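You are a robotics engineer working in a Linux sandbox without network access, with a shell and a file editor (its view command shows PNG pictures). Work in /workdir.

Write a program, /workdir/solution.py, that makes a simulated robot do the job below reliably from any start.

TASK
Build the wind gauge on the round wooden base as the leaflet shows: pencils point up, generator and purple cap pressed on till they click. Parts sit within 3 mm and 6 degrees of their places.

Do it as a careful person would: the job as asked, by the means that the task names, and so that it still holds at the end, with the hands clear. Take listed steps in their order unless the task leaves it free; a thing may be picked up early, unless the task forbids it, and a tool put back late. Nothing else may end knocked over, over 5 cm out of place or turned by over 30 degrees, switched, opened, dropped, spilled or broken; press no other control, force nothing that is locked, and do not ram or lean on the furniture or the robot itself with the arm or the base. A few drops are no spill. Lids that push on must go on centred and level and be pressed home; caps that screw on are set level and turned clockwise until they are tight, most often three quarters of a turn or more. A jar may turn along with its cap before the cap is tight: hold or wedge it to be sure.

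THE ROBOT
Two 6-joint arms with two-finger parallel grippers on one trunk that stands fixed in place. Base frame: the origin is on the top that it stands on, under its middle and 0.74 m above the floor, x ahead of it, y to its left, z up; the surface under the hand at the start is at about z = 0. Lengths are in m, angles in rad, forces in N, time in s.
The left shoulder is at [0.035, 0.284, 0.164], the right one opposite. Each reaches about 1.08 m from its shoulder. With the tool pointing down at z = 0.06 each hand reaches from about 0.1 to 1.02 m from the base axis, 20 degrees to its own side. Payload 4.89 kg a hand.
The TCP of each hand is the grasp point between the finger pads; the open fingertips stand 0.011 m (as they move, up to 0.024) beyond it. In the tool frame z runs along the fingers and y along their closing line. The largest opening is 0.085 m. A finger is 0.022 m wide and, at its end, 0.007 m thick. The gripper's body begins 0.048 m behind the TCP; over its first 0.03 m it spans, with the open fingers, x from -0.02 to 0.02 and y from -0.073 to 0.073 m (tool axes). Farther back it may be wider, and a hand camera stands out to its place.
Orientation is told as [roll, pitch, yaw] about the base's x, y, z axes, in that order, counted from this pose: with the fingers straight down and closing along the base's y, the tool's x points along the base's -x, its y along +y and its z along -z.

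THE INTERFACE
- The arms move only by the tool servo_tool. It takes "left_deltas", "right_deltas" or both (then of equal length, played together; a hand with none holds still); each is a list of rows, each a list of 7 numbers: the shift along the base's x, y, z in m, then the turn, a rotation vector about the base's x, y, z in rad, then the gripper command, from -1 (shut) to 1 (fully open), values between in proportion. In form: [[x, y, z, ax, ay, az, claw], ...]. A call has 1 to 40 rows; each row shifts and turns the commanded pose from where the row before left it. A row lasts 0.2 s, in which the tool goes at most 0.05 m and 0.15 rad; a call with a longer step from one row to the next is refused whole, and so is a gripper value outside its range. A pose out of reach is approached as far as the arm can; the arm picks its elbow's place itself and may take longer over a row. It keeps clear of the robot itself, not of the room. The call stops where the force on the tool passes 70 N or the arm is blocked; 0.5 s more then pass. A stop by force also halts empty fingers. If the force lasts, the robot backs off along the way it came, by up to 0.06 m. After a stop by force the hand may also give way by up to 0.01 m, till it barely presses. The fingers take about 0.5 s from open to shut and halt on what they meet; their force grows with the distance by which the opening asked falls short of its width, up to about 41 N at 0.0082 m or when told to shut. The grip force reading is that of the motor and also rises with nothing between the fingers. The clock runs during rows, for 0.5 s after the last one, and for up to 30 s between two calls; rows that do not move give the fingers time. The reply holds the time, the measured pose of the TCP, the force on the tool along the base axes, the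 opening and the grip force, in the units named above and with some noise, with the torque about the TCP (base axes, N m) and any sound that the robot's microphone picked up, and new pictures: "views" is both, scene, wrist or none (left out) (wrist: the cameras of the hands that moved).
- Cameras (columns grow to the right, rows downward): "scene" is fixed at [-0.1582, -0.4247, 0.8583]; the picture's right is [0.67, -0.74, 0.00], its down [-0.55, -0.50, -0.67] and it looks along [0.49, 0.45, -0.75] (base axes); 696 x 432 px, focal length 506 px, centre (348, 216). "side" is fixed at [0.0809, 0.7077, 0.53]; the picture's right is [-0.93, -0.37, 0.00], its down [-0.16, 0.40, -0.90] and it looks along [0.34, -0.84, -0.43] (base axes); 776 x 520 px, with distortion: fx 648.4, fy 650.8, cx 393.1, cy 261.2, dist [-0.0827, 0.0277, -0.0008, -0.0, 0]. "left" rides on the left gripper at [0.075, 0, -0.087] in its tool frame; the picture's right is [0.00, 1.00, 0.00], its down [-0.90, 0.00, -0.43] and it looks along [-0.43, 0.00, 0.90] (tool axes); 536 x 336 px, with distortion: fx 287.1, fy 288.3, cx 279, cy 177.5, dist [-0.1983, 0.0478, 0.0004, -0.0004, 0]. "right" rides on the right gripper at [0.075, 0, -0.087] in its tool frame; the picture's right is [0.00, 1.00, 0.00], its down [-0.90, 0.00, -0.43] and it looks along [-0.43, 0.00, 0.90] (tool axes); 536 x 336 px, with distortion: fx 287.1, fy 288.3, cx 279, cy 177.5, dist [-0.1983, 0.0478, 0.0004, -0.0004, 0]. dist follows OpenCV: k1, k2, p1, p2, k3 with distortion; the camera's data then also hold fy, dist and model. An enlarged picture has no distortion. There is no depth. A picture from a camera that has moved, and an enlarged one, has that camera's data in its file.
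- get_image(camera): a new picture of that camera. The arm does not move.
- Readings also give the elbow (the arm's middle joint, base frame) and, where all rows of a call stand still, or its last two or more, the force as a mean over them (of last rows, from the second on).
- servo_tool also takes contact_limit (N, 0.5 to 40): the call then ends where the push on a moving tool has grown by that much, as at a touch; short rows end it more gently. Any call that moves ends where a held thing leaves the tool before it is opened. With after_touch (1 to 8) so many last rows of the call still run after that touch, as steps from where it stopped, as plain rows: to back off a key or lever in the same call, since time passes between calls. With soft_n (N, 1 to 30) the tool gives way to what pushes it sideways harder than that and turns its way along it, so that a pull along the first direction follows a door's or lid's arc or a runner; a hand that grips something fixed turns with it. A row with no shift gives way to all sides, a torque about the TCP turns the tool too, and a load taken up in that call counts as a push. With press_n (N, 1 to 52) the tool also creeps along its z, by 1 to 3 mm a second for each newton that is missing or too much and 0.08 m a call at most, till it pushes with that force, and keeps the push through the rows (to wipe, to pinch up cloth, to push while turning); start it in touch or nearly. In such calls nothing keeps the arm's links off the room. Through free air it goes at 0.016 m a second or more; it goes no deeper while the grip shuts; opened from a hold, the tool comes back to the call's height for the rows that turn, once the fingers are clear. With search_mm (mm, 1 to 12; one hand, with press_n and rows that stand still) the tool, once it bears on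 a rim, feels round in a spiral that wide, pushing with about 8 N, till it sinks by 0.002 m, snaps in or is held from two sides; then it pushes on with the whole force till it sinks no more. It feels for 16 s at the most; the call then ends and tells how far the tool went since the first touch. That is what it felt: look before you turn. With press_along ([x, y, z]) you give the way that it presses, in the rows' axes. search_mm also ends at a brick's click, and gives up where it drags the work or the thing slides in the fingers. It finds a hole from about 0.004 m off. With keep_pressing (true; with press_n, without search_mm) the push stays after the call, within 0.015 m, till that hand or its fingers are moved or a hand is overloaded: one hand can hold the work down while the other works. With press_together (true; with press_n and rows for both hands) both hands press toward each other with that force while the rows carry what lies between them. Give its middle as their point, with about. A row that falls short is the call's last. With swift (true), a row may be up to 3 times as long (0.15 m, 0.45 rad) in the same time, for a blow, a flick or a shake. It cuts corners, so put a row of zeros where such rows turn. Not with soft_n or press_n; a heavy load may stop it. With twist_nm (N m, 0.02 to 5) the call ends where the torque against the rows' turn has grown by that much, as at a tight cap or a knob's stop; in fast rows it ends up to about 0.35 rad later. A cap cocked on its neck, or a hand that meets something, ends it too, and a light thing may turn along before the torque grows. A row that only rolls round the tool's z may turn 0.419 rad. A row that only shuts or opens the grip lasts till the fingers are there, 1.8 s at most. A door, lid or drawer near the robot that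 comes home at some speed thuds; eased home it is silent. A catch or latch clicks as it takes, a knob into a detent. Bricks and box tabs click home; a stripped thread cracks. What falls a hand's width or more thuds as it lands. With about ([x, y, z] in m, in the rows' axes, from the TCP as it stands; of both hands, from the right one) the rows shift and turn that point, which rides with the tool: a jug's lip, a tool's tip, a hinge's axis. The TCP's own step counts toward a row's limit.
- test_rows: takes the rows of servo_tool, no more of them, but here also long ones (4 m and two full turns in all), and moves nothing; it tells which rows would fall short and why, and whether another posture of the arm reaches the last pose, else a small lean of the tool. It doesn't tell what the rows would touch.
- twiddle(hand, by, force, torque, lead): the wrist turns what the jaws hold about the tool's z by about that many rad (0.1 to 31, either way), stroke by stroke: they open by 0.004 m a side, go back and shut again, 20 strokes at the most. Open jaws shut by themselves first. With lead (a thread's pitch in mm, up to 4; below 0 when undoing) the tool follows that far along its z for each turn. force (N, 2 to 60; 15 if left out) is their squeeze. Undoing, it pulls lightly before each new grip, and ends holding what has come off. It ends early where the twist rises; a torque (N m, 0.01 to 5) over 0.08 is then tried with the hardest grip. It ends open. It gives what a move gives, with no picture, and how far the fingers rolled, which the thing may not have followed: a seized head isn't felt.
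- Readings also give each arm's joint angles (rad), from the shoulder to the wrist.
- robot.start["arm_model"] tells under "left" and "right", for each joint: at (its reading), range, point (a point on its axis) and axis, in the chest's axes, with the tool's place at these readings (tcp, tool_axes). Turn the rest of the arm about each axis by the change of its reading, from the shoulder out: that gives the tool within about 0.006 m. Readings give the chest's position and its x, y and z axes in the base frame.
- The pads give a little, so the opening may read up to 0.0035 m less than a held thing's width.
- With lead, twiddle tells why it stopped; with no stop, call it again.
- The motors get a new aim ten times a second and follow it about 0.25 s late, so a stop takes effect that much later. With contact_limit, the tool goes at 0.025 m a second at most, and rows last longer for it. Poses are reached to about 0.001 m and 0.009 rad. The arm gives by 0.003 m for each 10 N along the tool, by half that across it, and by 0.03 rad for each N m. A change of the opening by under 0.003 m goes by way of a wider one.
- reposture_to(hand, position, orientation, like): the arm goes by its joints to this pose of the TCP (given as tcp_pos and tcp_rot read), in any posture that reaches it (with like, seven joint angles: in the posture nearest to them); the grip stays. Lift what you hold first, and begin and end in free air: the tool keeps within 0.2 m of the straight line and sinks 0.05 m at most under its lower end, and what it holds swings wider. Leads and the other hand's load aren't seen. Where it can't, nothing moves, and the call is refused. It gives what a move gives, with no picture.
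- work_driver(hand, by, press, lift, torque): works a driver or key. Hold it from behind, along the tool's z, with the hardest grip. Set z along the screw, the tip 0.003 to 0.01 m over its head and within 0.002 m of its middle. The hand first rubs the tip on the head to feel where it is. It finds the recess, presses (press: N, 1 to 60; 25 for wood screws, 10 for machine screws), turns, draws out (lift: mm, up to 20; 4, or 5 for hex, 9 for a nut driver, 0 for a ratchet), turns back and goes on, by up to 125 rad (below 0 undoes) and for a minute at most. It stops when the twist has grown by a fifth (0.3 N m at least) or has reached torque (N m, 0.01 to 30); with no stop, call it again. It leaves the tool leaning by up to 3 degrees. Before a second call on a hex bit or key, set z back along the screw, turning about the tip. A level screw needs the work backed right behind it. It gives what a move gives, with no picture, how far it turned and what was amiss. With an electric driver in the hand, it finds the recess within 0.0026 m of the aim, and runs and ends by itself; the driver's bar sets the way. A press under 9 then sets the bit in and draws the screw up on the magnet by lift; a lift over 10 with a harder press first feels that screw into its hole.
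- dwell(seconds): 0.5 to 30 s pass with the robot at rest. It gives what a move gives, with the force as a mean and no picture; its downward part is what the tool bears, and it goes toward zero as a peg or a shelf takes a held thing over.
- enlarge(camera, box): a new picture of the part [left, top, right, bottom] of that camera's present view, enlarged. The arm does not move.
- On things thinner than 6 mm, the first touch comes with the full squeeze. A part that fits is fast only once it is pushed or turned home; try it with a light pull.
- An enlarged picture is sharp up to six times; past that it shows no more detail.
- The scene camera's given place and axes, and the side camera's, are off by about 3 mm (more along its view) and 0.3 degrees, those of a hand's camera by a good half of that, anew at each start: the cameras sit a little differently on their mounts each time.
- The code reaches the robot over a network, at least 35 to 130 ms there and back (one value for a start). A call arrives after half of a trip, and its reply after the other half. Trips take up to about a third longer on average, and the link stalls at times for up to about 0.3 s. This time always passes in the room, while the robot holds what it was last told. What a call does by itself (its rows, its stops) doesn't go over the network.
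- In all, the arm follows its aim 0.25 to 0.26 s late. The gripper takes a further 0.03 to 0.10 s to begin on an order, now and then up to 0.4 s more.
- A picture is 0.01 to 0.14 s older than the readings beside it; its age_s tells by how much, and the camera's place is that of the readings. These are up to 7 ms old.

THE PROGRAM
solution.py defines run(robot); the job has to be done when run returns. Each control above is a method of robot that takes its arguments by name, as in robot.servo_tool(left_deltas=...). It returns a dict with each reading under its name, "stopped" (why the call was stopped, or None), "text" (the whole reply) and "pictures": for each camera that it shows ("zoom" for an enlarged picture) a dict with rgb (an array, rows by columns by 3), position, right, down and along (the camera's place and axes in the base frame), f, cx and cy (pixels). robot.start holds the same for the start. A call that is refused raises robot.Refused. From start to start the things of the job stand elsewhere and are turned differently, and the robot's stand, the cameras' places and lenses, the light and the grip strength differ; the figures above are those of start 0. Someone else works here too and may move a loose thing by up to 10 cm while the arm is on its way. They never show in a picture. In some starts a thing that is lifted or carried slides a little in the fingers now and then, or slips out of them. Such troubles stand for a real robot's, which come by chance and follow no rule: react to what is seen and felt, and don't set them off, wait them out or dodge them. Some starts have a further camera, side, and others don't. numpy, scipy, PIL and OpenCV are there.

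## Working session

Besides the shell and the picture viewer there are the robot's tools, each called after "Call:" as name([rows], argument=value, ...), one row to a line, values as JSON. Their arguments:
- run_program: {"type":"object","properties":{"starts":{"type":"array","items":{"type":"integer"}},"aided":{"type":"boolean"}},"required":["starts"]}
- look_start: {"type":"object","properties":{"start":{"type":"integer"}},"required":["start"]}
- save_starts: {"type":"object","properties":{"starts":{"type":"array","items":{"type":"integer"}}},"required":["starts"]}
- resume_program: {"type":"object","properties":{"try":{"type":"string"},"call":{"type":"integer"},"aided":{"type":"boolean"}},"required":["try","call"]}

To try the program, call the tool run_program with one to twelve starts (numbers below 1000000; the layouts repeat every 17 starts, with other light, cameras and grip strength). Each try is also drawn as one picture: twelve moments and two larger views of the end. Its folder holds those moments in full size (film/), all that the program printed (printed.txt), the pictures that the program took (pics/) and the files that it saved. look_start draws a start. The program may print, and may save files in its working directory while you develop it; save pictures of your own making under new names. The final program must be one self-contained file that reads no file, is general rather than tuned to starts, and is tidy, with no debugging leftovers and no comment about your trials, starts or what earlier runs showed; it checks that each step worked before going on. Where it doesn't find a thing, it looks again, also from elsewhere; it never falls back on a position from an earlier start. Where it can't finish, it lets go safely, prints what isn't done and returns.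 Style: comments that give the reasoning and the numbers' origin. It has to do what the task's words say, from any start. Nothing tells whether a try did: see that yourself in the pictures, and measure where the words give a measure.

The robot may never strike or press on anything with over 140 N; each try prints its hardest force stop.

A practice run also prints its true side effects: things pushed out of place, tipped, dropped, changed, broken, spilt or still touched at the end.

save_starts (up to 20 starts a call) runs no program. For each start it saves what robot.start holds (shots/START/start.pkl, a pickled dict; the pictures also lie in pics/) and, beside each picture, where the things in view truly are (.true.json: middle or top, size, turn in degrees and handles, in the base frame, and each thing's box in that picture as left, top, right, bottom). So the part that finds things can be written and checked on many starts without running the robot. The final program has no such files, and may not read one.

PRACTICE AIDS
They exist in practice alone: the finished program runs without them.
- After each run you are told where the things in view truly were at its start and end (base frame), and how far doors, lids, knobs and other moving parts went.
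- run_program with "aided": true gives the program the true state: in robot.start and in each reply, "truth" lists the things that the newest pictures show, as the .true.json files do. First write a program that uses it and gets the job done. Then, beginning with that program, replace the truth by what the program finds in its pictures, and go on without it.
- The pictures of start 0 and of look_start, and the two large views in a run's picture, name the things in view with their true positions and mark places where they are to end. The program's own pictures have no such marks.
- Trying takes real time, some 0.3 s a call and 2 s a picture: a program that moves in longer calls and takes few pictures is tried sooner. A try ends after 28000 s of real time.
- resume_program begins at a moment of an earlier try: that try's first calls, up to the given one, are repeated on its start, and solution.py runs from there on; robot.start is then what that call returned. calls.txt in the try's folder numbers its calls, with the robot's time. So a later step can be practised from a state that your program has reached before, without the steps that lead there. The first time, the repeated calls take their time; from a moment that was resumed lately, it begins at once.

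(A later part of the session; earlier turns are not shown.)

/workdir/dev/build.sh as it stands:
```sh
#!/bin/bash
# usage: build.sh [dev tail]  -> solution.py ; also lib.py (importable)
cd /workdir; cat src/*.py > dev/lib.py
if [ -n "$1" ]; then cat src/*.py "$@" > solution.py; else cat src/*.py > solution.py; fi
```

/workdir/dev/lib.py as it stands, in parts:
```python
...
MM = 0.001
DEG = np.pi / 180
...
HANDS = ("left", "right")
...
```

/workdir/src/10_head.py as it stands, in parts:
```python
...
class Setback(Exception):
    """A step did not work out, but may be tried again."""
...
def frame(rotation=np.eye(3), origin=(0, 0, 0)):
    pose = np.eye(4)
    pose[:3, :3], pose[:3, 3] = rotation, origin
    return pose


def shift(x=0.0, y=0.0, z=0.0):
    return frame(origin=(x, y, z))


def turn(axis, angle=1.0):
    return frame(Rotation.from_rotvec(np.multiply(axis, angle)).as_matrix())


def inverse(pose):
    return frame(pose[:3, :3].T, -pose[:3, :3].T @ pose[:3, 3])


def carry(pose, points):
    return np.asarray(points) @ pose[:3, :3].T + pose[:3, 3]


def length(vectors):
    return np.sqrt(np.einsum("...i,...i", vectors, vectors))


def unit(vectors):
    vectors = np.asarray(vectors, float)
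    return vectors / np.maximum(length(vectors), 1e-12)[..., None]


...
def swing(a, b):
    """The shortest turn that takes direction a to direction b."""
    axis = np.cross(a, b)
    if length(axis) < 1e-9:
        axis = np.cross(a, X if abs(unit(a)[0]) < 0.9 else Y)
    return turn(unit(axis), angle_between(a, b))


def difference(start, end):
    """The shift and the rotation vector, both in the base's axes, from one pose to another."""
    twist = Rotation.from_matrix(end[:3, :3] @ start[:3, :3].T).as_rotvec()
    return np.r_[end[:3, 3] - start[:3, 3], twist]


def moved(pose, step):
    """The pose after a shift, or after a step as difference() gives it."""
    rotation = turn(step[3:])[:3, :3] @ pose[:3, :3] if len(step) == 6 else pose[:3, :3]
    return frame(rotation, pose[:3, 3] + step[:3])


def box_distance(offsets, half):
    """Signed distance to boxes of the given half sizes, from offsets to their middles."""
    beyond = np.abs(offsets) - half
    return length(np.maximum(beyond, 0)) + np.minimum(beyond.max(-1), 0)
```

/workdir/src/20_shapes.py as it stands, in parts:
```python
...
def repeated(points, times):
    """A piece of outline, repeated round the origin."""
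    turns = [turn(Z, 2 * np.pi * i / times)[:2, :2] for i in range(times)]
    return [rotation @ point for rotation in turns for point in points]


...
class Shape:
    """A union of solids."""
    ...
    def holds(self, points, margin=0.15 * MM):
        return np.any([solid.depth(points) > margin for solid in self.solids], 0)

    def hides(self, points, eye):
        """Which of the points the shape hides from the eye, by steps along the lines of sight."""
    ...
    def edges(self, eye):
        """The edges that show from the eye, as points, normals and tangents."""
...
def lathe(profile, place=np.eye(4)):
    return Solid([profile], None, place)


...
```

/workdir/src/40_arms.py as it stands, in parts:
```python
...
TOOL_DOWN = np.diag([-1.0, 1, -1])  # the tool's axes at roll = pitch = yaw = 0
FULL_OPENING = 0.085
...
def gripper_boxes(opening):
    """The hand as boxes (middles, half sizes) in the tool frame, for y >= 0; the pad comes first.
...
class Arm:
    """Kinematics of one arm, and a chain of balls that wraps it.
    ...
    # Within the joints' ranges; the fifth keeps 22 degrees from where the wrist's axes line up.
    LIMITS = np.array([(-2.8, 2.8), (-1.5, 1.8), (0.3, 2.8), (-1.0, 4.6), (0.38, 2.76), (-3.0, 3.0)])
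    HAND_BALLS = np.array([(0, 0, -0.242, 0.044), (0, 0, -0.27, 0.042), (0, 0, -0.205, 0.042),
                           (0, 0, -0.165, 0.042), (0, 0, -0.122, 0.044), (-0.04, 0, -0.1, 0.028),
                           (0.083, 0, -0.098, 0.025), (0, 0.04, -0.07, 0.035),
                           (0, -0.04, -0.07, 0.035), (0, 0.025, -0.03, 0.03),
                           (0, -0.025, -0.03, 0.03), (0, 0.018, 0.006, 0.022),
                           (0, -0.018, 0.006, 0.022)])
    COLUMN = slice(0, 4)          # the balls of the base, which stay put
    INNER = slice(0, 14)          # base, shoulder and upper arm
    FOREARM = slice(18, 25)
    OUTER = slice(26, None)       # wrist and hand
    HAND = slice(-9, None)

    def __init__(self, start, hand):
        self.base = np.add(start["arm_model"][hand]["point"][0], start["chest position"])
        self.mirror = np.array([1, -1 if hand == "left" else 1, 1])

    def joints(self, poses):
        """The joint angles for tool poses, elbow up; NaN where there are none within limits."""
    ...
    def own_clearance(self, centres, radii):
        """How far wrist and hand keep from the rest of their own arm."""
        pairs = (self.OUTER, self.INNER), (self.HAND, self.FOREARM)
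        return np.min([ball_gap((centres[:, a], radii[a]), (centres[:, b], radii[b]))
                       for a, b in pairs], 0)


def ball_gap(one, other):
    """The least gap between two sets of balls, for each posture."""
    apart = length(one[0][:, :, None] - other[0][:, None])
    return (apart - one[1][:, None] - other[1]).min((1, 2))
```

View /workdir/pics/a.png

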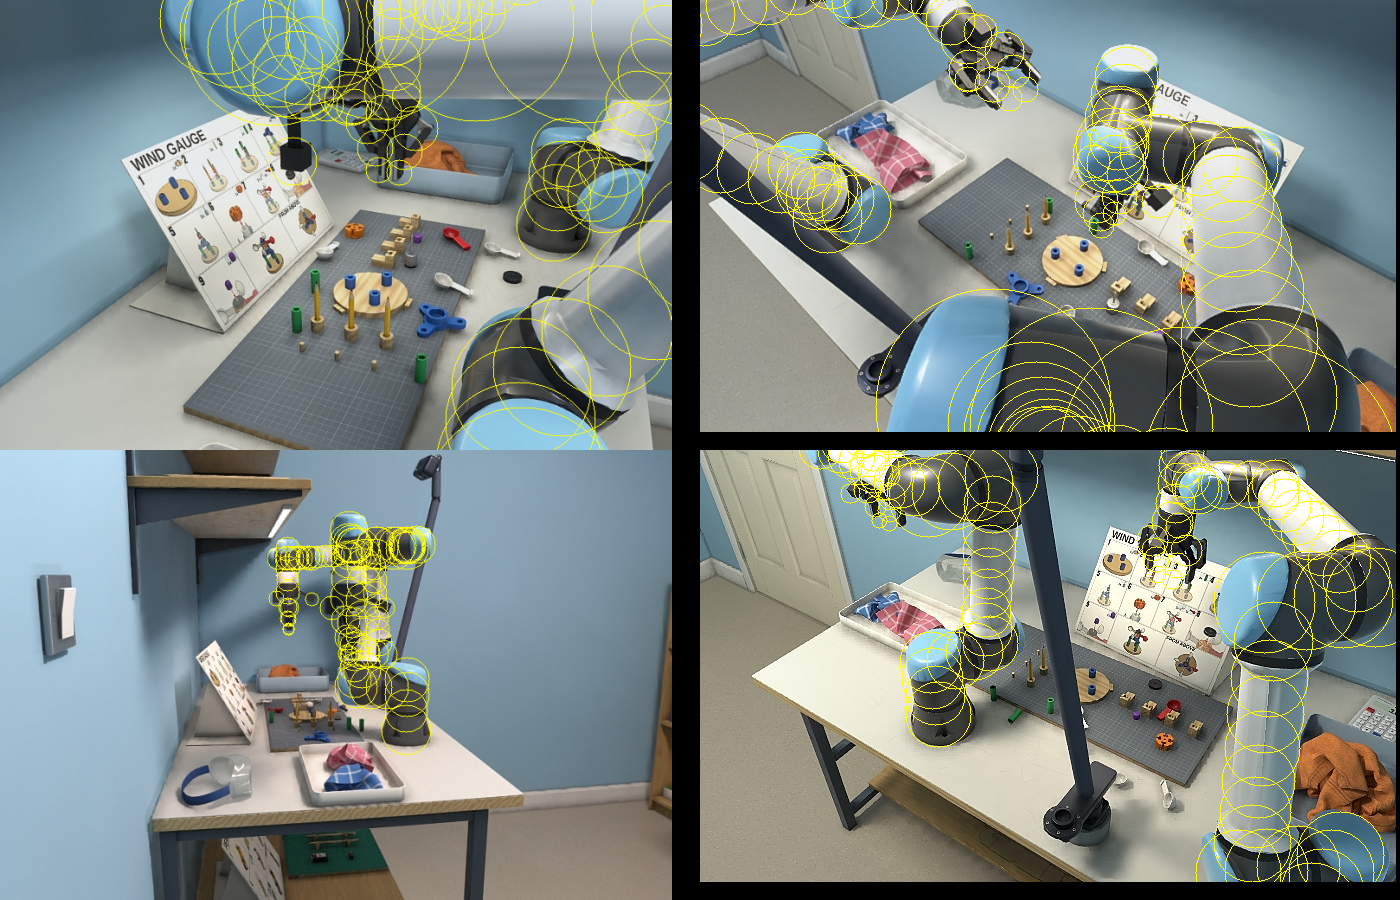

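```bash
cd /workdir; cat > src/50_rig.py <<'E'
# --------------------------------------------------------------------------------------------
# The room

MAT_TOP = 0.012


def block(x0, x1, y0, y1, z0, z1):
    """A box along the axes, as the pose of its middle and its half sizes."""
    return (shift((x0 + x1) / 2, (y0 + y1) / 2, (z0 + z1) / 2),
            np.array([x1 - x0, y1 - y0, z1 - z0]) / 2)


# The robot's camera mast, in the base frame; measured in the fixed cameras' pictures.
MAST = [block(-0.08, 0.08, -0.045, 0.045, 0, 0.12), block(-0.22, -0.08, -0.08, 0.08, 0.74, 0.92),
        (shift(-0.08, 0, 0.44) @ turn(Y, -13 * DEG), np.array([0.025, 0.025, 0.36]))]

# The furniture, from the foot of the tower, which is fixed to the bench; measured likewise.
FURNITURE = [block(0.055, 0.5, -1, 1, 0.645, 0.9),          # shelf with its lamp
             block(0.055, 0.5, -0.76, -0.55, 0.44, 0.7),    # its brackets
             block(0.055, 0.5, 0.67, 0.74, 0.44, 0.7),
             block(0.405, 0.6, -1, 1, -1, 1),               # back wall
             block(-1, 1, -1, -0.745, -1, 1),               # side wall
             block(-0.145, 0.205, -0.74, -0.465, 0, 0.09),  # bin
             block(-0.155, 0.07, 0.347, 0.74, 0, 0.03),     # tray
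             block(-0.13, 0.05, 0.42, 0.72, 0, 0.06),       # the cloths in it
             block(0.17, 0.4, 0.45, 0.74, 0, 0.08),         # goggles
             block(0.2, 0.4, -0.74, -0.55, 0, 0.025)]       # calculator


class Boxes:
    """Obstacles as boxes."""

    def __init__(self, boxes):
        self.unplace = np.array([inverse(pose) for pose, _ in boxes])
        self.halves = np.array([half for _, half in boxes])

    def distance(self, points):
        points = np.asarray(points)
        local = (points.reshape(-1, 3) @ self.unplace[:, :3, :3].reshape(-1, 3).T
                 ).reshape(*points.shape[:-1], -1, 3) + self.unplace[:, :3, 3]
        return box_distance(local, self.halves).min(-1)


# --------------------------------------------------------------------------------------------
# Moving the arms

def other(hand):
    return HANDS[hand == "left"]


def line(start, end, step=0.01):
    """Poses along the straight way from start to end, without the start."""
    way = difference(start, end)
    count = int(np.ceil(max(length(way[:3]) / step, length(way[3:]) / (4 * step), 1e-6)))
    return [moved(start, way * i / count) for i in range(1, count + 1)]


class Rig:
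    """Both arms with their readings, their paths through the room and their cameras."""
    MARGIN = 0.02  # kept on the way, since the arms lag and cut corners
    LEAST = 0.004  # kept where they stop

    def __init__(self, robot, world):
        self.robot, self.world, self.reading = robot, world, robot.start
        self.arms = {hand: Arm(robot.start, hand) for hand in HANDS}
        self.claws = dict.fromkeys(HANDS, 1.0)
        self.loads = dict.fromkeys(HANDS)  # (thing, its pose in the tool frame)
        self.mounts = {hand: inverse(self.pose(hand)) @ camera_frame(robot.start["pictures"][hand])
                       for hand in HANDS}
        self.mount_errors = {hand: np.eye(4) for hand in HANDS}
        self.random = np.random.default_rng(0)

    # Readings

    def pose(self, hand):
        axes = Rotation.from_euler("xyz", self.reading[hand + "_tcp_rot"]).as_matrix()
        return frame(axes @ TOOL_DOWN, self.reading[hand + "_tcp_pos"])

    def posture(self, hand):
        return np.delete(self.reading[hand + "_joint angles"], 2)

    def opening(self, hand):
        return self.reading[hand + "_opening"]

    def note(self, reading):
        """Keep a reading; what the hands hold goes along with them."""
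        self.reading = reading
        for hand, load in self.loads.items():
            if load:
                load[0].pose = self.pose(hand) @ load[1]
        return reading

    def rest(self, seconds=0.5):
        return self.note(self.robot.dwell(seconds=seconds))

    def force(self, hand):
        """The mean force on the tool at rest."""
        return np.array(self.rest()[hand + "_mean force"])

    # Plain moves

    def play(self, hand, poses, pause=0, **options):
        """Take a hand through the poses, a row for each. Tells why it stopped early, if it did."""
        poses = [self.pose(hand), *poses]
        steps = [difference(*pair) for pair in zip(poses, poses[1:])] + [np.zeros(6)] * pause
        rows = [[*map(float, step), self.claws[hand]] for step in steps]
        for first in range(0, len(rows), 40):
            self.note(self.robot.servo_tool(**{hand + "_deltas": rows[first:first + 40]}, **options))
            if self.reading["stopped"]:
                return self.reading["stopped"]
        return None

    def slide(self, hand, pose, step=0.01, **options):
        """A straight move, by so much a row."""
        return self.play(hand, line(self.pose(hand), pose, step), **options)

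    def set_fingers(self, hand, opening):
        self.claws[hand] = float(np.clip(2 * opening / FULL_OPENING - 1, -1, 1))
        self.play(hand, [], pause=3)

    # Clearance

    def balls(self, hand, postures):
        """The balls round an arm and round what it holds."""
        centres, radii = self.arms[hand].balls(postures)
        if not self.loads[hand]:
            return centres, radii
        thing, held = self.loads[hand]
        middles = self.arms[hand].tool(postures) @ np.r_[carry(held, thing.shape.middle), 1]
        return (np.concatenate([middles[:, None, :3], centres], 1)[:, np.r_[1:len(radii) + 1, 0]],
                np.r_[radii, length(thing.shape.half)])

    def obstacles(self, with_things=True):
        held = [load[0] for load in self.loads.values() if load]
        things = [thing for thing in self.world.things if with_things and thing not in held]
        return Boxes(self.world.furniture() + [thing.box() for thing in things])

    def clearance(self, hand, postures, obstacles, beside=None):
        """For each posture, the least gap to the room, the arm itself and the other arm.

        Unless the other arm's posture is given, only its base counts.
        """
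        postures = np.reshape(postures, (-1, 6))
        gaps = np.full(len(postures), -1.0)
        valid = ~np.isnan(postures[:, 0])
        if valid.any():
            centres, radii = self.balls(hand, postures[valid])
            bare = len(Arm.HAND_BALLS) + Arm.LINK_BALLS
            own = self.arms[hand].own_clearance(centres[:, :bare], radii[:bare])
            # The shoulder has no choice but to swing a few millimetres over the bench's things.
            far, reach = centres[:, Arm.COLUMN.stop:], radii[Arm.COLUMN.stop:]
            room = np.minimum(obstacles.distance(far), far[..., 2] - MAT_TOP) - reach
            room[:, :Arm.SHOULDER_BALLS] += self.MARGIN
            near, sizes = self.balls(other(hand), self.posture(other(hand)) if beside is None else beside)
            part = Arm.COLUMN if beside is None else slice(None)
            gaps[valid] = np.min([own, room.min(1),
                                  ball_gap((centres, radii), (near[:, part], sizes[part]))], 0)
        return gaps

    def sight_gap(self, hand, postures, sights, part=slice(None)):
        """For each posture, how far an arm keeps from the lines of sight (eye, spot)."""
        if not len(sights):
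            return np.ones(len(postures))
        points = np.concatenate([np.linspace(eye, spot, 10)[2:] for eye, spot in sights])
        centres, radii = self.arms[hand].balls(postures)
        return ball_gap((centres[:, part], radii[part]), (points[None], np.zeros(len(points))))

    # Paths

    def sweep(self, hand, start, end):
        """Postures on the straight way between two, and how far the hand has gone at each."""
        postures = np.linspace(start, end, int(np.abs(end - start).max() / 0.04) + 2)
        centres = self.arms[hand].balls(postures)[0]
        return postures, np.r_[0, np.cumsum(length(np.diff(centres, axis=0)).max(1))]

    def route(self, hand, start, goal, beside):
        """A clear path as a list of postures: straight, or by way of one or two others."""
        arm, obstacles = self.arms[hand], self.obstacles()
        ends = self.clearance(hand, [start, goal], obstacles, beside)
        stops = [start, goal]
        for rise, pose in itertools.product((0.04, 0.08, 0.14, 0.2), arm.tool([start, goal])):
            stops += [arm.joints(shift(z=rise) @ pose)[0], arm.joints(pose @ shift(z=-rise))[0]]
        stops += list(np.clip(np.linspace(start, goal, 60)
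                              + self.random.normal(0, (0.35, 0.25, 0.25, 0.3, 0.25, 0.3), (60, 6)),
                              *Arm.LIMITS.T))
        stops = np.array(stops)
        roomy = self.clearance(hand, stops[2:], obstacles, beside) > self.MARGIN
        stops = stops[np.r_[True, True, roomy]]

        @lru_cache(None)
        def clear(i, j):
            postures, gone = self.sweep(hand, stops[i], stops[j])
            needed = np.full(len(gone), self.MARGIN)
            if i == 0:  # a tight start or end may be left or neared by degrees
                needed = np.minimum(needed, ends[0] - 0.002 + 0.1 * gone)
            if j == 1:
                needed = np.minimum(needed, ends[1] - 0.002 + 0.1 * (gone[-1] - gone))
            return np.all(self.clearance(hand, postures, obstacles, beside) >= needed)

        ways = range(2, len(stops))
        paths = [(0, 1)] + [(0, i, 1) for i in ways] + [(0, *ij, 1) for ij in itertools.permutations(ways, 2)]
        apart = length((stops[:, None] - stops) * (1, 1, 1, 0.5, 0.5, 0.25)) + 0.05
        for path in sorted(paths, key=lambda path: sum(apart[path[:-1], path[1:]])):
            if clear.cache_info().misses > 250:
                break
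            if clear(*path[:2]) and clear(*path[-2:]) and (len(path) < 4 or clear(*path[1:3])):
                return stops[list(path)]
        return None

    def follow(self, hand, path):
        """Drive along a path of postures, at up to 0.03 m and 0.12 rad a row."""
        arm, poses = self.arms[hand], []
        for start, end in zip(path, path[1:]):
            fine = arm.tool(np.linspace(start, end, 41))
            steps = np.array([difference(*pair) for pair in zip(fine, fine[1:])])
            rows = np.r_[0, np.cumsum(np.max([length(steps[:, :3]) / 0.03, length(steps[:, 3:]) / 0.12,
                                              np.full(40, np.abs(end - start).max() / 40 / 0.13)], 0))]
            # Easing into each corner keeps the lagging arm on the path.
            marks = np.r_[np.linspace(0, max(rows[-1] - 0.4, 0), int(rows[-1]) + 2)[1:], rows[-1]]
            shares = np.interp(marks, rows, np.linspace(0, 1, 41))
            poses += list(arm.tool(start + shares[:, None] * (end - start)))
        stopped = self.play(hand, poses, pause=2)
        miss = difference(self.pose(hand), poses[-1])
        if stopped or length(miss[:3]) > 0.012 or length(miss[3:]) > 0.06:
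            raise Setback(f"the {hand} arm fell short of its goal: {stopped}")

    def retreats(self, hand):
        """Postures with the hand well above the bench and pointing down, nearest first."""
        now = self.posture(hand)
        bends = (-0.6, 2.25), (-0.55, 1.85), (-0.15, 1.85), (-0.75, 1.6)
        postures = np.array([(pan, lift, elbow, lift + elbow, np.pi / 2, now[5])
                             for pan in np.arange(-150, 76, 15) * DEG for lift, elbow in bends])
        postures = postures[self.clearance(hand, postures, self.obstacles()) > self.MARGIN]
        return postures[np.argsort(length((postures - now) * (1, 1, 1, 0.3, 0.3, 0)))]

    def aside(self, hand, busy, sights=()):
        """A posture that leaves room for the other arm's postures and its lines of sight, or None."""
        postures = np.r_[[self.posture(hand)], self.retreats(hand)]
        centres, radii = self.balls(other(hand), busy)
        gaps = ball_gap(self.balls(hand, postures),
                        (centres.reshape(1, -1, 3), np.tile(radii, len(centres))))
        in_sight = self.sight_gap(hand, postures, sights) < 0.005
        for fit in (gaps > 1.5 * self.MARGIN) & ~in_sight, gaps > 1.5 * self.MARGIN, gaps > self.LEAST:
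            if fit.any():
                return postures[np.argmax(fit)]
        return None

    def travel(self, goals):
        """Take both arms to their goal postures, one after the other."""
        orders = [[(hand, goals[hand]) for hand in order] for order in (list(goals), list(goals)[::-1])]
        for (first, goal), then in list(orders):  # or one steps back while the other passes
            step_back = self.aside(first, self.sweep(then[0], self.posture(then[0]), then[1])[0][::4])
            if step_back is not None:
                orders.append([(first, step_back), then, (first, goal)])
        for order in orders:
            now, paths = {hand: self.posture(hand) for hand in HANDS}, []
            for hand, goal in order:
                if np.abs(goal - now[hand]).max() > 0.004:
                    paths.append((hand, self.route(hand, now[hand], goal, now[other(hand)])))
                    if paths[-1][1] is None:
                        break
                    now[hand] = goal
            else:
                for hand, path in paths:
                    self.follow(hand, path)
                return
        raise Setback("there is no clear path for the arms")

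    def go(self, hand, pose, later=(), sights=()):
        """Take a hand to a pose, with the other arm out of the way of that and of the later poses."""
        postures = self.arms[hand].joints([pose, *later])
        aside = None if np.isnan(postures).any() else self.aside(other(hand), postures, sights)
        if aside is None:
            raise Setback(f"the {hand} hand has no room there")
        self.travel({other(hand): aside, hand: postures[0]})

    # Cameras

    def aim(self, hand, spot, way, distance, roll):
        """The tool pose whose camera sees the spot from that way, above the open fingers' tips."""
        sight = self.mounts[hand][:3, :3] @ unit([0, -0.22, 1])
        axes = swing(-Z, -way) @ turn(Z, roll) @ swing(TOOL_DOWN @ sight, -Z) @ frame(TOOL_DOWN)
        return shift(*(spot + distance * way)) @ axes @ shift(*-self.mounts[hand][:3, 3])

    def snap(self, hand, points):
        """An enlarged picture that takes in the points, as far as the camera sees them."""
        lens = self.robot.start["pictures"][hand]
        local = carry(inverse(self.pose(hand) @ self.mounts[hand]), points)
        flat = local[:, :2] / np.maximum(local[:, 2:], 0.01)
        squares = np.minimum(np.sum(flat ** 2, 1, keepdims=True), 2)
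        k1, k2 = lens.get("dist", (0, 0))[:2]
        pixels = (lens["cx"], lens["cy"]) + lens["f"] * flat * (1 + k1 * squares + k2 * squares ** 2)
        size = np.array(lens["rgb"].shape[1::-1])
        low, high = np.clip([pixels.min(0), pixels.max(0)], 0, size)
        half = np.maximum((high - low) / 2, size / 12)  # six times is the sharpest
        middle = np.clip((low + high) / 2, half, size - half)
        box = [int(v) for v in np.round(np.r_[middle - half, middle + half])]
        picture = self.robot.enlarge(camera=hand, box=box)["pictures"]["zoom"]
        hands = [(self.pose(each), self.opening(each)) for each in HANDS]
        return View(picture, hand, self.mount_errors[hand], hands)

    def viewpoints(self, hand, spot, ways, distances, rolls=np.arange(8) * 45 * DEG):
        """Reachable postures from which a hand sees the spot, with each one's way and eye."""
        options = list(itertools.product(ways, distances, rolls))
        postures = self.arms[hand].joints([self.aim(hand, spot, *option) for option in options])
        roomy = self.clearance(hand, postures, self.obstacles()) > self.MARGIN
        return [(posture, way, spot + distance * way)
                for posture, (way, distance, _), fits in zip(postures, options, roomy) if fits]

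    def effort(self, hand, posture):
        """How far a posture is from the present one and from a relaxed wrist."""
        strain = abs(posture[4] - np.pi / 2) + abs(posture[1] + posture[2] - posture[3])
        return length((posture - self.posture(hand)) * (1, 1, 1, 0.5, 0.5, 0.25)) + 0.3 * strain

    def face(self, spot, ways, distances, watch, hands=HANDS):
        """Bring a camera to see the points to watch, along one of the ways. Returns its hand."""
        options = []
        for hand in hands:
            for posture, _, eye in self.viewpoints(hand, spot, ways, distances):
                sights = [(eye, point) for point in watch]
                hidden = self.sight_gap(hand, [posture], sights, Arm.INNER)[0] < 0
                options.append((self.effort(hand, posture) + 5 * hidden, hand, posture, sights))
        for _, hand, posture, sights in sorted(options, key=lambda option: option[0])[:12]:
            aside = self.aside(other(hand), [posture], sights)
            if aside is not None:
                self.travel({other(hand): aside, hand: posture})
                self.rest()
                return hand
        raise Setback("no camera can get a view of that spot")


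E
python3 - <<'E'
import re
p='/workdir/src/40_arms.py'; s=open(p).read()
s=s.replace('''    COLUMN = slice(0, 4)          # the balls of the base, which stay put
''','''    LINK_BALLS, SHOULDER_BALLS = 31, 3
    COLUMN = slice(0, 4)          # the balls of the base, which stay put
''')
open(p,'w').write(s)
p='/workdir/src/50_rig.py'; s=open(p).read()
s=s.replace('''        return (np.concatenate([middles[:, None, :3], centres], 1)[:, np.r_[1:len(radii) + 1, 0]],
                np.r_[radii, length(thing.shape.half)])''','''        return (np.concatenate([centres, middles[:, None, :3]], 1),
                np.r_[radii, length(thing.shape.half)])''')
open(p,'w').write(s)
E
cat > src/45_vision.py <<'E'
# --------------------------------------------------------------------------------------------
# Measuring in pictures

def camera_frame(picture):
    axes = Rotation.from_matrix(np.c_[picture["right"], picture["down"], picture["along"]])
    return frame(axes.as_matrix(), picture["position"])


def sample(image, pixels):
    """The image's values at an array [rows, columns, 2] of pixel positions."""
    return cv2.remap(image, np.float32(pixels), None, cv2.INTER_LINEAR, borderMode=cv2.BORDER_REPLICATE)


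class View:
    """An enlarged picture (which has no distortion), with its camera and where the hands were."""

    def __init__(self, picture, hand, mount_error, hands):
        self.rgb = np.float32(picture["rgb"])
        self.hand, self.hands = hand, hands
        self.told = camera_frame(picture)
        self.camera = self.told @ mount_error
        # The given centre counts from the picture's corner, array indices from a pixel's middle.
        self.focal, self.centre = picture["f"], np.array([picture["cx"], picture["cy"]]) - 0.5

    @property
    def eye(self):
        return self.camera[:3, 3]

    @cached_property
    def slopes(self):
        """The colours' gradients along x and y, relative to the brightness there."""
        smooth = cv2.GaussianBlur(self.rgb, (0, 0), 1.0)
        scale = 8 * (cv2.GaussianBlur(smooth.max(2), (0, 0), 6) + 40)[..., None]
        return [cv2.Sobel(smooth, -1, dx, 1 - dx) / scale for dx in (1, 0)]

    def project(self, points):
        local = carry(inverse(self.camera), points)
        return self.centre + self.focal * local[..., :2] / local[..., 2:], local[..., 2]

    def rays(self, pixels):
        flat = (np.asarray(pixels) - self.centre) / self.focal
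        return unit(np.concatenate([flat, np.ones_like(flat[..., :1])], -1) @ self.camera[:3, :3].T)

    def on_level(self, pixels, height):
        """The points at that height which the pixels show."""
        rays = self.rays(pixels)
        return self.eye + rays * ((height - self.eye[2]) / rays[..., 2:])

    def shows(self, points, blockers=()):
        """Which of the points are in the picture, and hidden neither by a hand nor by a blocker."""
        pixels, depths = self.project(points)
        shown = (depths > 0) & np.all((pixels > 3) & (pixels < np.subtract(self.rgb.shape[1::-1], 4)), 1)
        for tool, opening in self.hands:
            middles, halves = (v[:6] for v in gripper_boxes(opening))
            middles, halves = np.r_[middles, middles * (1, -1, 1)], np.r_[halves, halves] + 0.3 * MM
            local = carry(inverse(tool), points)[:, None]
            ways = carry(inverse(tool), self.eye) - local + 1e-12
            ends = np.stack([middles - halves - local, middles + halves - local]) / ways
            enter, leave = ends.min(0).max(-1), ends.max(0).min(-1)
            shown &= ~np.any((enter < leave) & (leave > 0) & (enter < 0.9), 1)
        for thing in blockers:
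            if shown.any():
                back = inverse(thing.pose)
                shown[shown] = ~thing.shape.hides(carry(back, points[shown]), carry(back, self.eye))
        return shown

    def edges_of(self, shape, pose, blockers=()):
        """The points and tangents, in the shape's frame, of the edges that this picture shows."""
        points, normals, tangents = shape.edges(carry(inverse(pose), self.eye))
        shown = self.shows(carry(pose, points + 0.1 * MM * normals), blockers)
        return points[shown], tangents[shown]

    def match(self, points, tangents, reach):
        """Seek each model edge within reach in the picture, across its direction.

        Returns how far off it is found (in metres at its distance), how clear it is there
        (0 to 1), and the direction in space in which that offset counts.
        """
        pixels, depths = self.project(points)
        along = unit(self.project(points + 0.1 * MM * tangents)[0] - pixels)
        across = along[:, ::-1] * (1, -1)
        span = max(reach * self.focal / np.median(depths), 2.0)
        steps = np.linspace(-span, span, 2 * int(np.ceil(span)) + 3)
        dx, dy = (sample(slope, pixels[:, None] + steps[:, None] * across[:, None]) for slope in self.slopes)
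        rise, skew = (length(dx * way[:, :1, None] + dy * way[:, 1:, None]) for way in (across, along))
        before, here, after = rise[:, :-2], rise[:, 1:-1], rise[:, 2:]
        offsets = steps[1:-1] + (steps[1] - steps[0]) * np.clip(
            (before - after) / np.minimum(2 * (before - 2 * here + after), -1e-9), -0.5, 0.5)
        excess = np.maximum(here - 1.5 * skew[:, 1:-1] - 0.004, 0)  # 0.004 is the grain's share
        clear = excess / (excess + 0.015) * ((here > before) & (here >= after))
        best = np.arange(len(points)), np.argmax(clear * np.exp(-2 * (offsets / span) ** 2), 1)
        flat = (pixels - self.centre) / self.focal
        ways = np.c_[across, -np.sum(across * flat, 1)] @ self.camera[:3, :3].T
        return offsets[best] * depths / self.focal, clear[best], ways


def stiffness(shifts, turns, axes=np.eye(3)):
    """How firmly a pose is known, from the spreads of its shifts and turns along the given axes."""
    both = np.kron(np.eye(2), axes)
    return both @ np.diag(1 / np.r_[np.ones(3) * shifts, np.ones(3) * turns] ** 2) @ both.T


LOOSE = stiffness(0.02, 0.5)
EDGE_SPREAD = 0.4 * MM  # taken as one edge point's error; neighbours err together, hence so large


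def edge_equations(view, pose, points, tangents, reach):
    """Weighted linear equations for the step that brings the edges onto the picture's."""
    points = carry(pose, points)
    offsets, clear, ways = view.match(points, tangents @ pose[:3, :3].T, reach)
    weights = np.sqrt(clear / (1 + (3 * offsets / reach) ** 2)) / EDGE_SPREAD
    return points, ways * weights[:, None], offsets * weights


def fit(shape, pose, views, reach=3 * MM, firmness=LOOSE, blockers=()):
    """The pose near the given one at which the shape's edges lie on the pictures' edges."""
    prior = pose
    for stage, width in enumerate(np.geomspace(max(reach, 0.6 * MM), 0.6 * MM, 10)):
        if stage % 4 == 0:
            seen = [(view, *view.edges_of(shape, pose, blockers)) for view in views]
        left, right = firmness.copy(), firmness @ difference(pose, prior)
        for view, points, tangents in seen:
            if len(points):
                points, ways, offsets = edge_equations(view, pose, points, tangents, width)
                rows = np.c_[ways, np.cross(points - pose[:3, 3], ways)]
                left, right = left + rows.T @ rows, right + rows.T @ offsets
        # The damping holds what the edges don't tell, such as a round part's turn about its axis.
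        pose = moved(pose, np.linalg.solve(left + stiffness(0.002, 0.05), right))
    return pose


def support(shape, pose, views, blockers=()):
    """For each picture, how well each edge point that should show in it is borne out (0 to 1)."""
    found = []
    for view in views:
        points, tangents = view.edges_of(shape, pose, blockers)
        if len(points) == 0:
            found.append(np.zeros(0))
            continue
        points = carry(pose, points)
        offsets, clear, _ = view.match(points, tangents @ pose[:3, :3].T, 0.8 * MM)
        slack = 0.25 * MM + 0.7 * view.project(points)[1] / view.focal
        found.append(np.minimum(2 * clear, 1) * np.exp(-0.5 * (offsets / slack) ** 2))
    return found


def calibrate(shape, pose, views, blockers=()):
    """Fit a shape's pose together with the errors of the cameras' mounts.

    A mount's error turns with its hand while the shape stays, so pictures from many sides
    tell them apart. Corrects the views; returns the pose and the errors.
    """
    errors = {hand: np.eye(4) for hand in HANDS}
    # The robot's notes put a hand camera's error at about 2 mm and 0.2 degrees.
    firmness = np.diag(np.r_[np.diag(LOOSE), np.tile(np.diag(stiffness(0.002, 0.2 * DEG)), 2)])
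    alone = []
    for view in views:  # each picture first gets a pose of its own, to match its edges from
        view.camera = view.told
        alone.append(fit(shape, pose, [view], 6 * MM, stiffness(0.004, 0.5 * DEG), blockers))
    for stage, reach in enumerate(np.geomspace(1.5 * MM, 0.5 * MM, 8)):
        left = firmness.copy()
        right = firmness @ np.concatenate([np.zeros(6)] + [difference(errors[h], np.eye(4)) for h in HANDS])
        for view, own in zip(views, alone):
            start = own if stage < 2 else pose
            local, tangents = view.edges_of(shape, start, blockers)
            if len(local):
                points, ways, offsets = edge_equations(view, start, local, tangents, reach)
                offsets = offsets + np.sum(ways * (points - carry(pose, local)), 1)
                rows = np.zeros((len(points), 18))
                rows[:, :6] = np.c_[ways, np.cross(points - pose[:3, 3], ways)]
                first = 6 + 6 * HANDS.index(view.hand)
                axes = view.told[:3, :3]
                rows[:, first:first + 6] = -np.c_[ways @ axes, np.cross(points - view.eye, ways) @ axes]
                left, right = left + rows.T @ rows, right + rows.T @ offsets
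        step = np.linalg.solve(left, right).reshape(3, 6)
        pose = moved(pose, step[0])
        errors = {hand: moved(errors[hand], change) for hand, change in zip(HANDS, step[1:])}
        for view in views:
            view.camera = view.told @ errors[view.hand]
    return pose, errors


E
cat > src/30_parts.py <<'E'
# --------------------------------------------------------------------------------------------
# The kit. All sizes were measured in close-ups taken with the hand cameras.

POST_RADIUS = 36  # of the circle on which the three pencils stand
POSTS = repeated([(0, POST_RADIUS)], 3)


def base_shape():
    socket = [(4.2, 12), (9, 12), (9, 32), (5.5, 32), (4.2, 30)]
    return Shape(lathe([(0, 0), (58, 0), (58, 11), (57, 12), (0, 12)]),
                 *(lathe(socket, shift(*post * MM)) for post in POSTS))


class Thing:
    """A part or a fixture, and where it is believed to be."""

    def __init__(self, name, shape, pose):
        self.name, self.shape, self.pose = name, shape, pose

    def box(self):
        return self.pose @ shift(*self.shape.middle), self.shape.half


E
cat > dev/t_collect.py <<'E'
import pickle,time
SZ={}
class TW:
    def __init__(s,truth):
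        b=[t for t in truth if t['name']=='tower base']
        if b: s.o=np.array([*b[0]['centre'][:2],0])
        else:
            p=min([t['centre'] for t in truth if t['name']=='half pencil']); s.o=np.array([p[0]+0.065,p[1]-0.115,0])
        s.things=[]
    def furniture(s):
        return MAST+[(shift(*s.o)@p,h) for p,h in FURNITURE+[block(-0.1,0.07,-0.07,0.14,0,0.11),block(-0.25,0.2,-0.4,0.4,0,0.075),(shift(0.155,0,0)@turn(Y,30*DEG)@shift(0.05,0,0.15),np.array([0.05,0.31,0.16]))]]
def ball(c,r): return np.array(c)+r*np.r_[np.eye(3),-np.eye(3)]
def tilted(tilt,az): return np.array([np.sin(tilt)*np.cos(az),np.sin(tilt)*np.sin(az),np.cos(tilt)])
def run(robot):
    truth=robot.start['truth']
    w=TW(truth); rig=Rig(robot,w); out=[]; t0=time.time()
    def keep(tag,v): v.rgb=np.uint8(v.rgb); out.append((tag,v.__dict__)); print(tag,v.hand,v.rgb.shape,round(v.focal),'t',rig.reading['time'],round(time.time()-t0),'leant' in rig.reading['text'])
    c=w.o+[0,0,0.035]
    for hand in HANDS:
        for tilt,az,d,roll in [(0,0,0.22,0),(0,0,0.3,np.pi/2),(0.6,np.pi,0.22,0),(0.6,np.pi/2,0.22,-np.pi/2),(0.6,-np.pi/2,0.22,np.pi/2),(0.1,0,0.22,-np.pi/2)]:
            try:
                rig.go(hand,rig.aim(hand,c,tilted(tilt,az),d,roll)); rig.rest()
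                keep(('cal',c),rig.snap(hand,ball(c,0.062)))
            except Setback as e: print('fail',hand,tilt,az,e)
    T=[(t['name'],np.array(t['centre']),max(t['size'])*0.62+0.004) for t in truth if t['name'] in('rotor hub','tower deck','locking disc','small generator','spindle cap')]
    T+=[('pencil',np.array([0.27,0.07,0.056]),0.055),('sleeve',np.array([0.205,0.123,0.032]),0.03),('scoop',np.array([0.241,-0.291,0.019]),0.045),('stand',np.array([0.35,-0.17,0.02]),0.06),('peg',np.array([0.325,0.1,0.02]),0.07)]
    for name,c,r in T:
        for tilt,azs in [(0,[0]),(0.9,np.arange(4)*0.6+0.6),(1.15,-np.arange(5)*0.6-0.6)]:
            try:
                hand=rig.face(c,[tilted(tilt,az) for az in azs],[0.2,0.25,0.32],[c])
                keep((name,c),rig.snap(hand,ball(c,r)))
            except Setback as e: print('fail',name,tilt,e)
    pickle.dump((out,truth),open('views.pkl','wb'))
E
dev/build.sh dev/t_collect.py; python3 -c "import solution"
```

```text
(no output)
```

Call:
run_program(starts=[0], aided=true)

```text
start 0: the program ran to its end; ended at 251 s after 132 calls; force stops 0; side effects: none; picture: runs/010_start0/film.png
truly, at the start (base frame, m): half pencil middle [0.27, 0.07, 0.056], turned -90.0 degrees; spacer sleeve middle [0.205, 0.123, 0.032], turned 16.0 degrees; half pencil middle [0.325, 0.07, 0.056], turned -70.0 degrees; spacer sleeve middle [0.408, 0.084, 0.032], turned -20.0 degrees; half pencil middle [0.38, 0.07, 0.056], turned -50.0 degrees; spacer sleeve middle [0.427, -0.027, 0.032], turned -112.0 degrees; tower deck middle [0.206, -0.015, 0.022], turned 102.0 degrees; rotor hub middle [0.442, -0.253, 0.021], turned 98.0 degrees; wind scoop middle [0.241, -0.291, 0.019], turned -40.0 degrees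; wind scoop middle [0.213, -0.121, 0.016], turned 4.0 degrees; wind scoop middle [0.152, -0.294, 0.007], turned 1.0 degrees; wind scoop middle [0.458, -0.156, 0.019], turned 87.0 degrees; locking disc middle [0.12, -0.213, 0.004], turned -59.0 degrees; small generator middle [0.301, -0.173, 0.043], turned -163.0 degrees; spindle cap middle [0.314, -0.27, 0.02], turned 68.0 degrees; tower base middle [0.335, -0.045, 0.028], turned -90.0 degrees
truly, at the end (base frame, m): half pencil middle [0.27, 0.07, 0.056], turned -90.0 degrees; spacer sleeve middle [0.205, 0.123, 0.032], turned 16.0 degrees; half pencil middle [0.325, 0.07, 0.056], turned -70.0 degrees; spacer sleeve middle [0.408, 0.084, 0.032], turned -20.0 degrees; half pencil middle [0.38, 0.07, 0.056], turned -50.0 degrees; spacer sleeve middle [0.427, -0.027, 0.032], turned -112.0 degrees; tower deck middle [0.206, -0.015, 0.022], turned 102.0 degrees; rotor hub middle [0.442, -0.253, 0.021], turned 98.0 degrees; wind scoop middle [0.241, -0.291, 0.019], turned -40.0 degrees; wind scoop middle [0.213, -0.121, 0.016], turned 4.0 degrees; wind scoop middle [0.152, -0.294, 0.007], turned 1.0 degrees; wind scoop middle [0.458, -0.156, 0.019], turned 87.0 degrees; locking disc middle [0.12, -0.213, 0.004], turned -59.0 degrees; small generator middle [0.301, -0.173, 0.043], turned -163.0 degrees; spindle cap middle [0.314, -0.27, 0.02], turned 68.0 degrees; tower base middle [0.335, -0.045, 0.028], turned -90.0 degrees
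k', array([ 0.206, -0.015,  0.022])) left (332, 536, 3) 1192 t 92.5 59 False
('tower deck', array([ 0.206, -0.015,  0.022])) right (332, 536, 3) 1227 t 100.0 63 False
('rotor hub', array([ 0.442, -0.253,  0.021])) right (332, 536, 3) 1641 t 105.6 67 False
('rotor hub', array([ 0.442, -0.253,  0.021])) left (332, 536, 3) 1641 t 109.6 69 False
('rotor hub', array([ 0.442, -0.253,  0.021])) right (332, 536, 3) 1644 t 117.2 74 False
('locking disc', array([ 0.12 , -0.213,  0.004])) left (332, 536, 3) 1644 t 122.6 78 False
('locking disc', array([ 0.12 , -0.213,  0.004])) left (332, 536, 3) 1641 t 128.1 81 False
('locking disc', array([ 0.12 , -0.213,  0.004])) right (332, 536, 3) 1641 t 132.8 85 False
('small generator', array([ 0.301, -0.173,  0.043])) left (332, 536, 3) 737 t 137.8 89 False
('small generator', array([ 0.301, -0.173,  0.043])) left (332, 536, 3) 959 t 143.1 92 False
('small generator', array([ 0.301, -0.173,  0.043])) right (332, 536, 3) 1093 t 146.7 95 False
('spindle cap', array([ 0.314, -0.27 ,  0.02 ])) left (332, 536, 3) 1644 t 155.6 100 False
('spindle cap', array([ 0.314, -0.27 ,  0.02 ])) left (332, 536, 3) 1638 t 160.0 103 False
('spindle cap', array([ 0.314, -0.27 ,  0.02 ])) right (332, 536, 3) 1644 t 165.8 107 False
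('pencil', array([0.27 , 0.07 , 0.056])) left (332, 536, 3) 1006 t 172.5 111 False
('pencil', array([0.27 , 0.07 , 0.056])) left (332, 536, 3) 803 t 177.3 114 False
('pencil', array([0.27 , 0.07 , 0.056])) right (332, 536, 3) 1012 t 182.3 118 False
('sleeve', array([0.205, 0.123, 0.032])) left (332, 536, 3) 1644 t 187.1 121 False
('sleeve', array([0.205, 0.123, 0.032])) left (332, 536, 3) 1502 t 191.9 125 False
('sleeve', array([0.205, 0.123, 0.032])) right (332, 536, 3) 1638 t 194.9 127 False
('scoop', array([ 0.241, -0.291,  0.019])) right (332, 536, 3) 1585 t 200.8 132 False
('scoop', array([ 0.241, -0.291,  0.019])) left (332, 536, 3) 1460 t 207.8 138 False
('scoop', array([ 0.241, -0.291,  0.019])) right (332, 536, 3) 980 t 213.8 142 False
('stand', array([ 0.35, -0.17,  0.02])) left (332, 536, 3) 922 t 220.5 146 False
('stand', array([ 0.35, -0.17,  0.02])) left (332, 536, 3) 1167 t 225.9 150 False
('stand', array([ 0.35, -0.17,  0.02])) right (332, 536, 3) 1070 t 230.7 153 False
('peg', array([0.325, 0.1  , 0.02 ])) left (332, 536, 3) 799 t 235.2 157 False
('peg', array([0.325, 0.1  , 0.02 ])) left (332, 536, 3) 722 t 240.3 161 False
('peg', array([0.325, 0.1  , 0.02 ])) left (332, 536, 3) 790 t 251.3 168 False
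```

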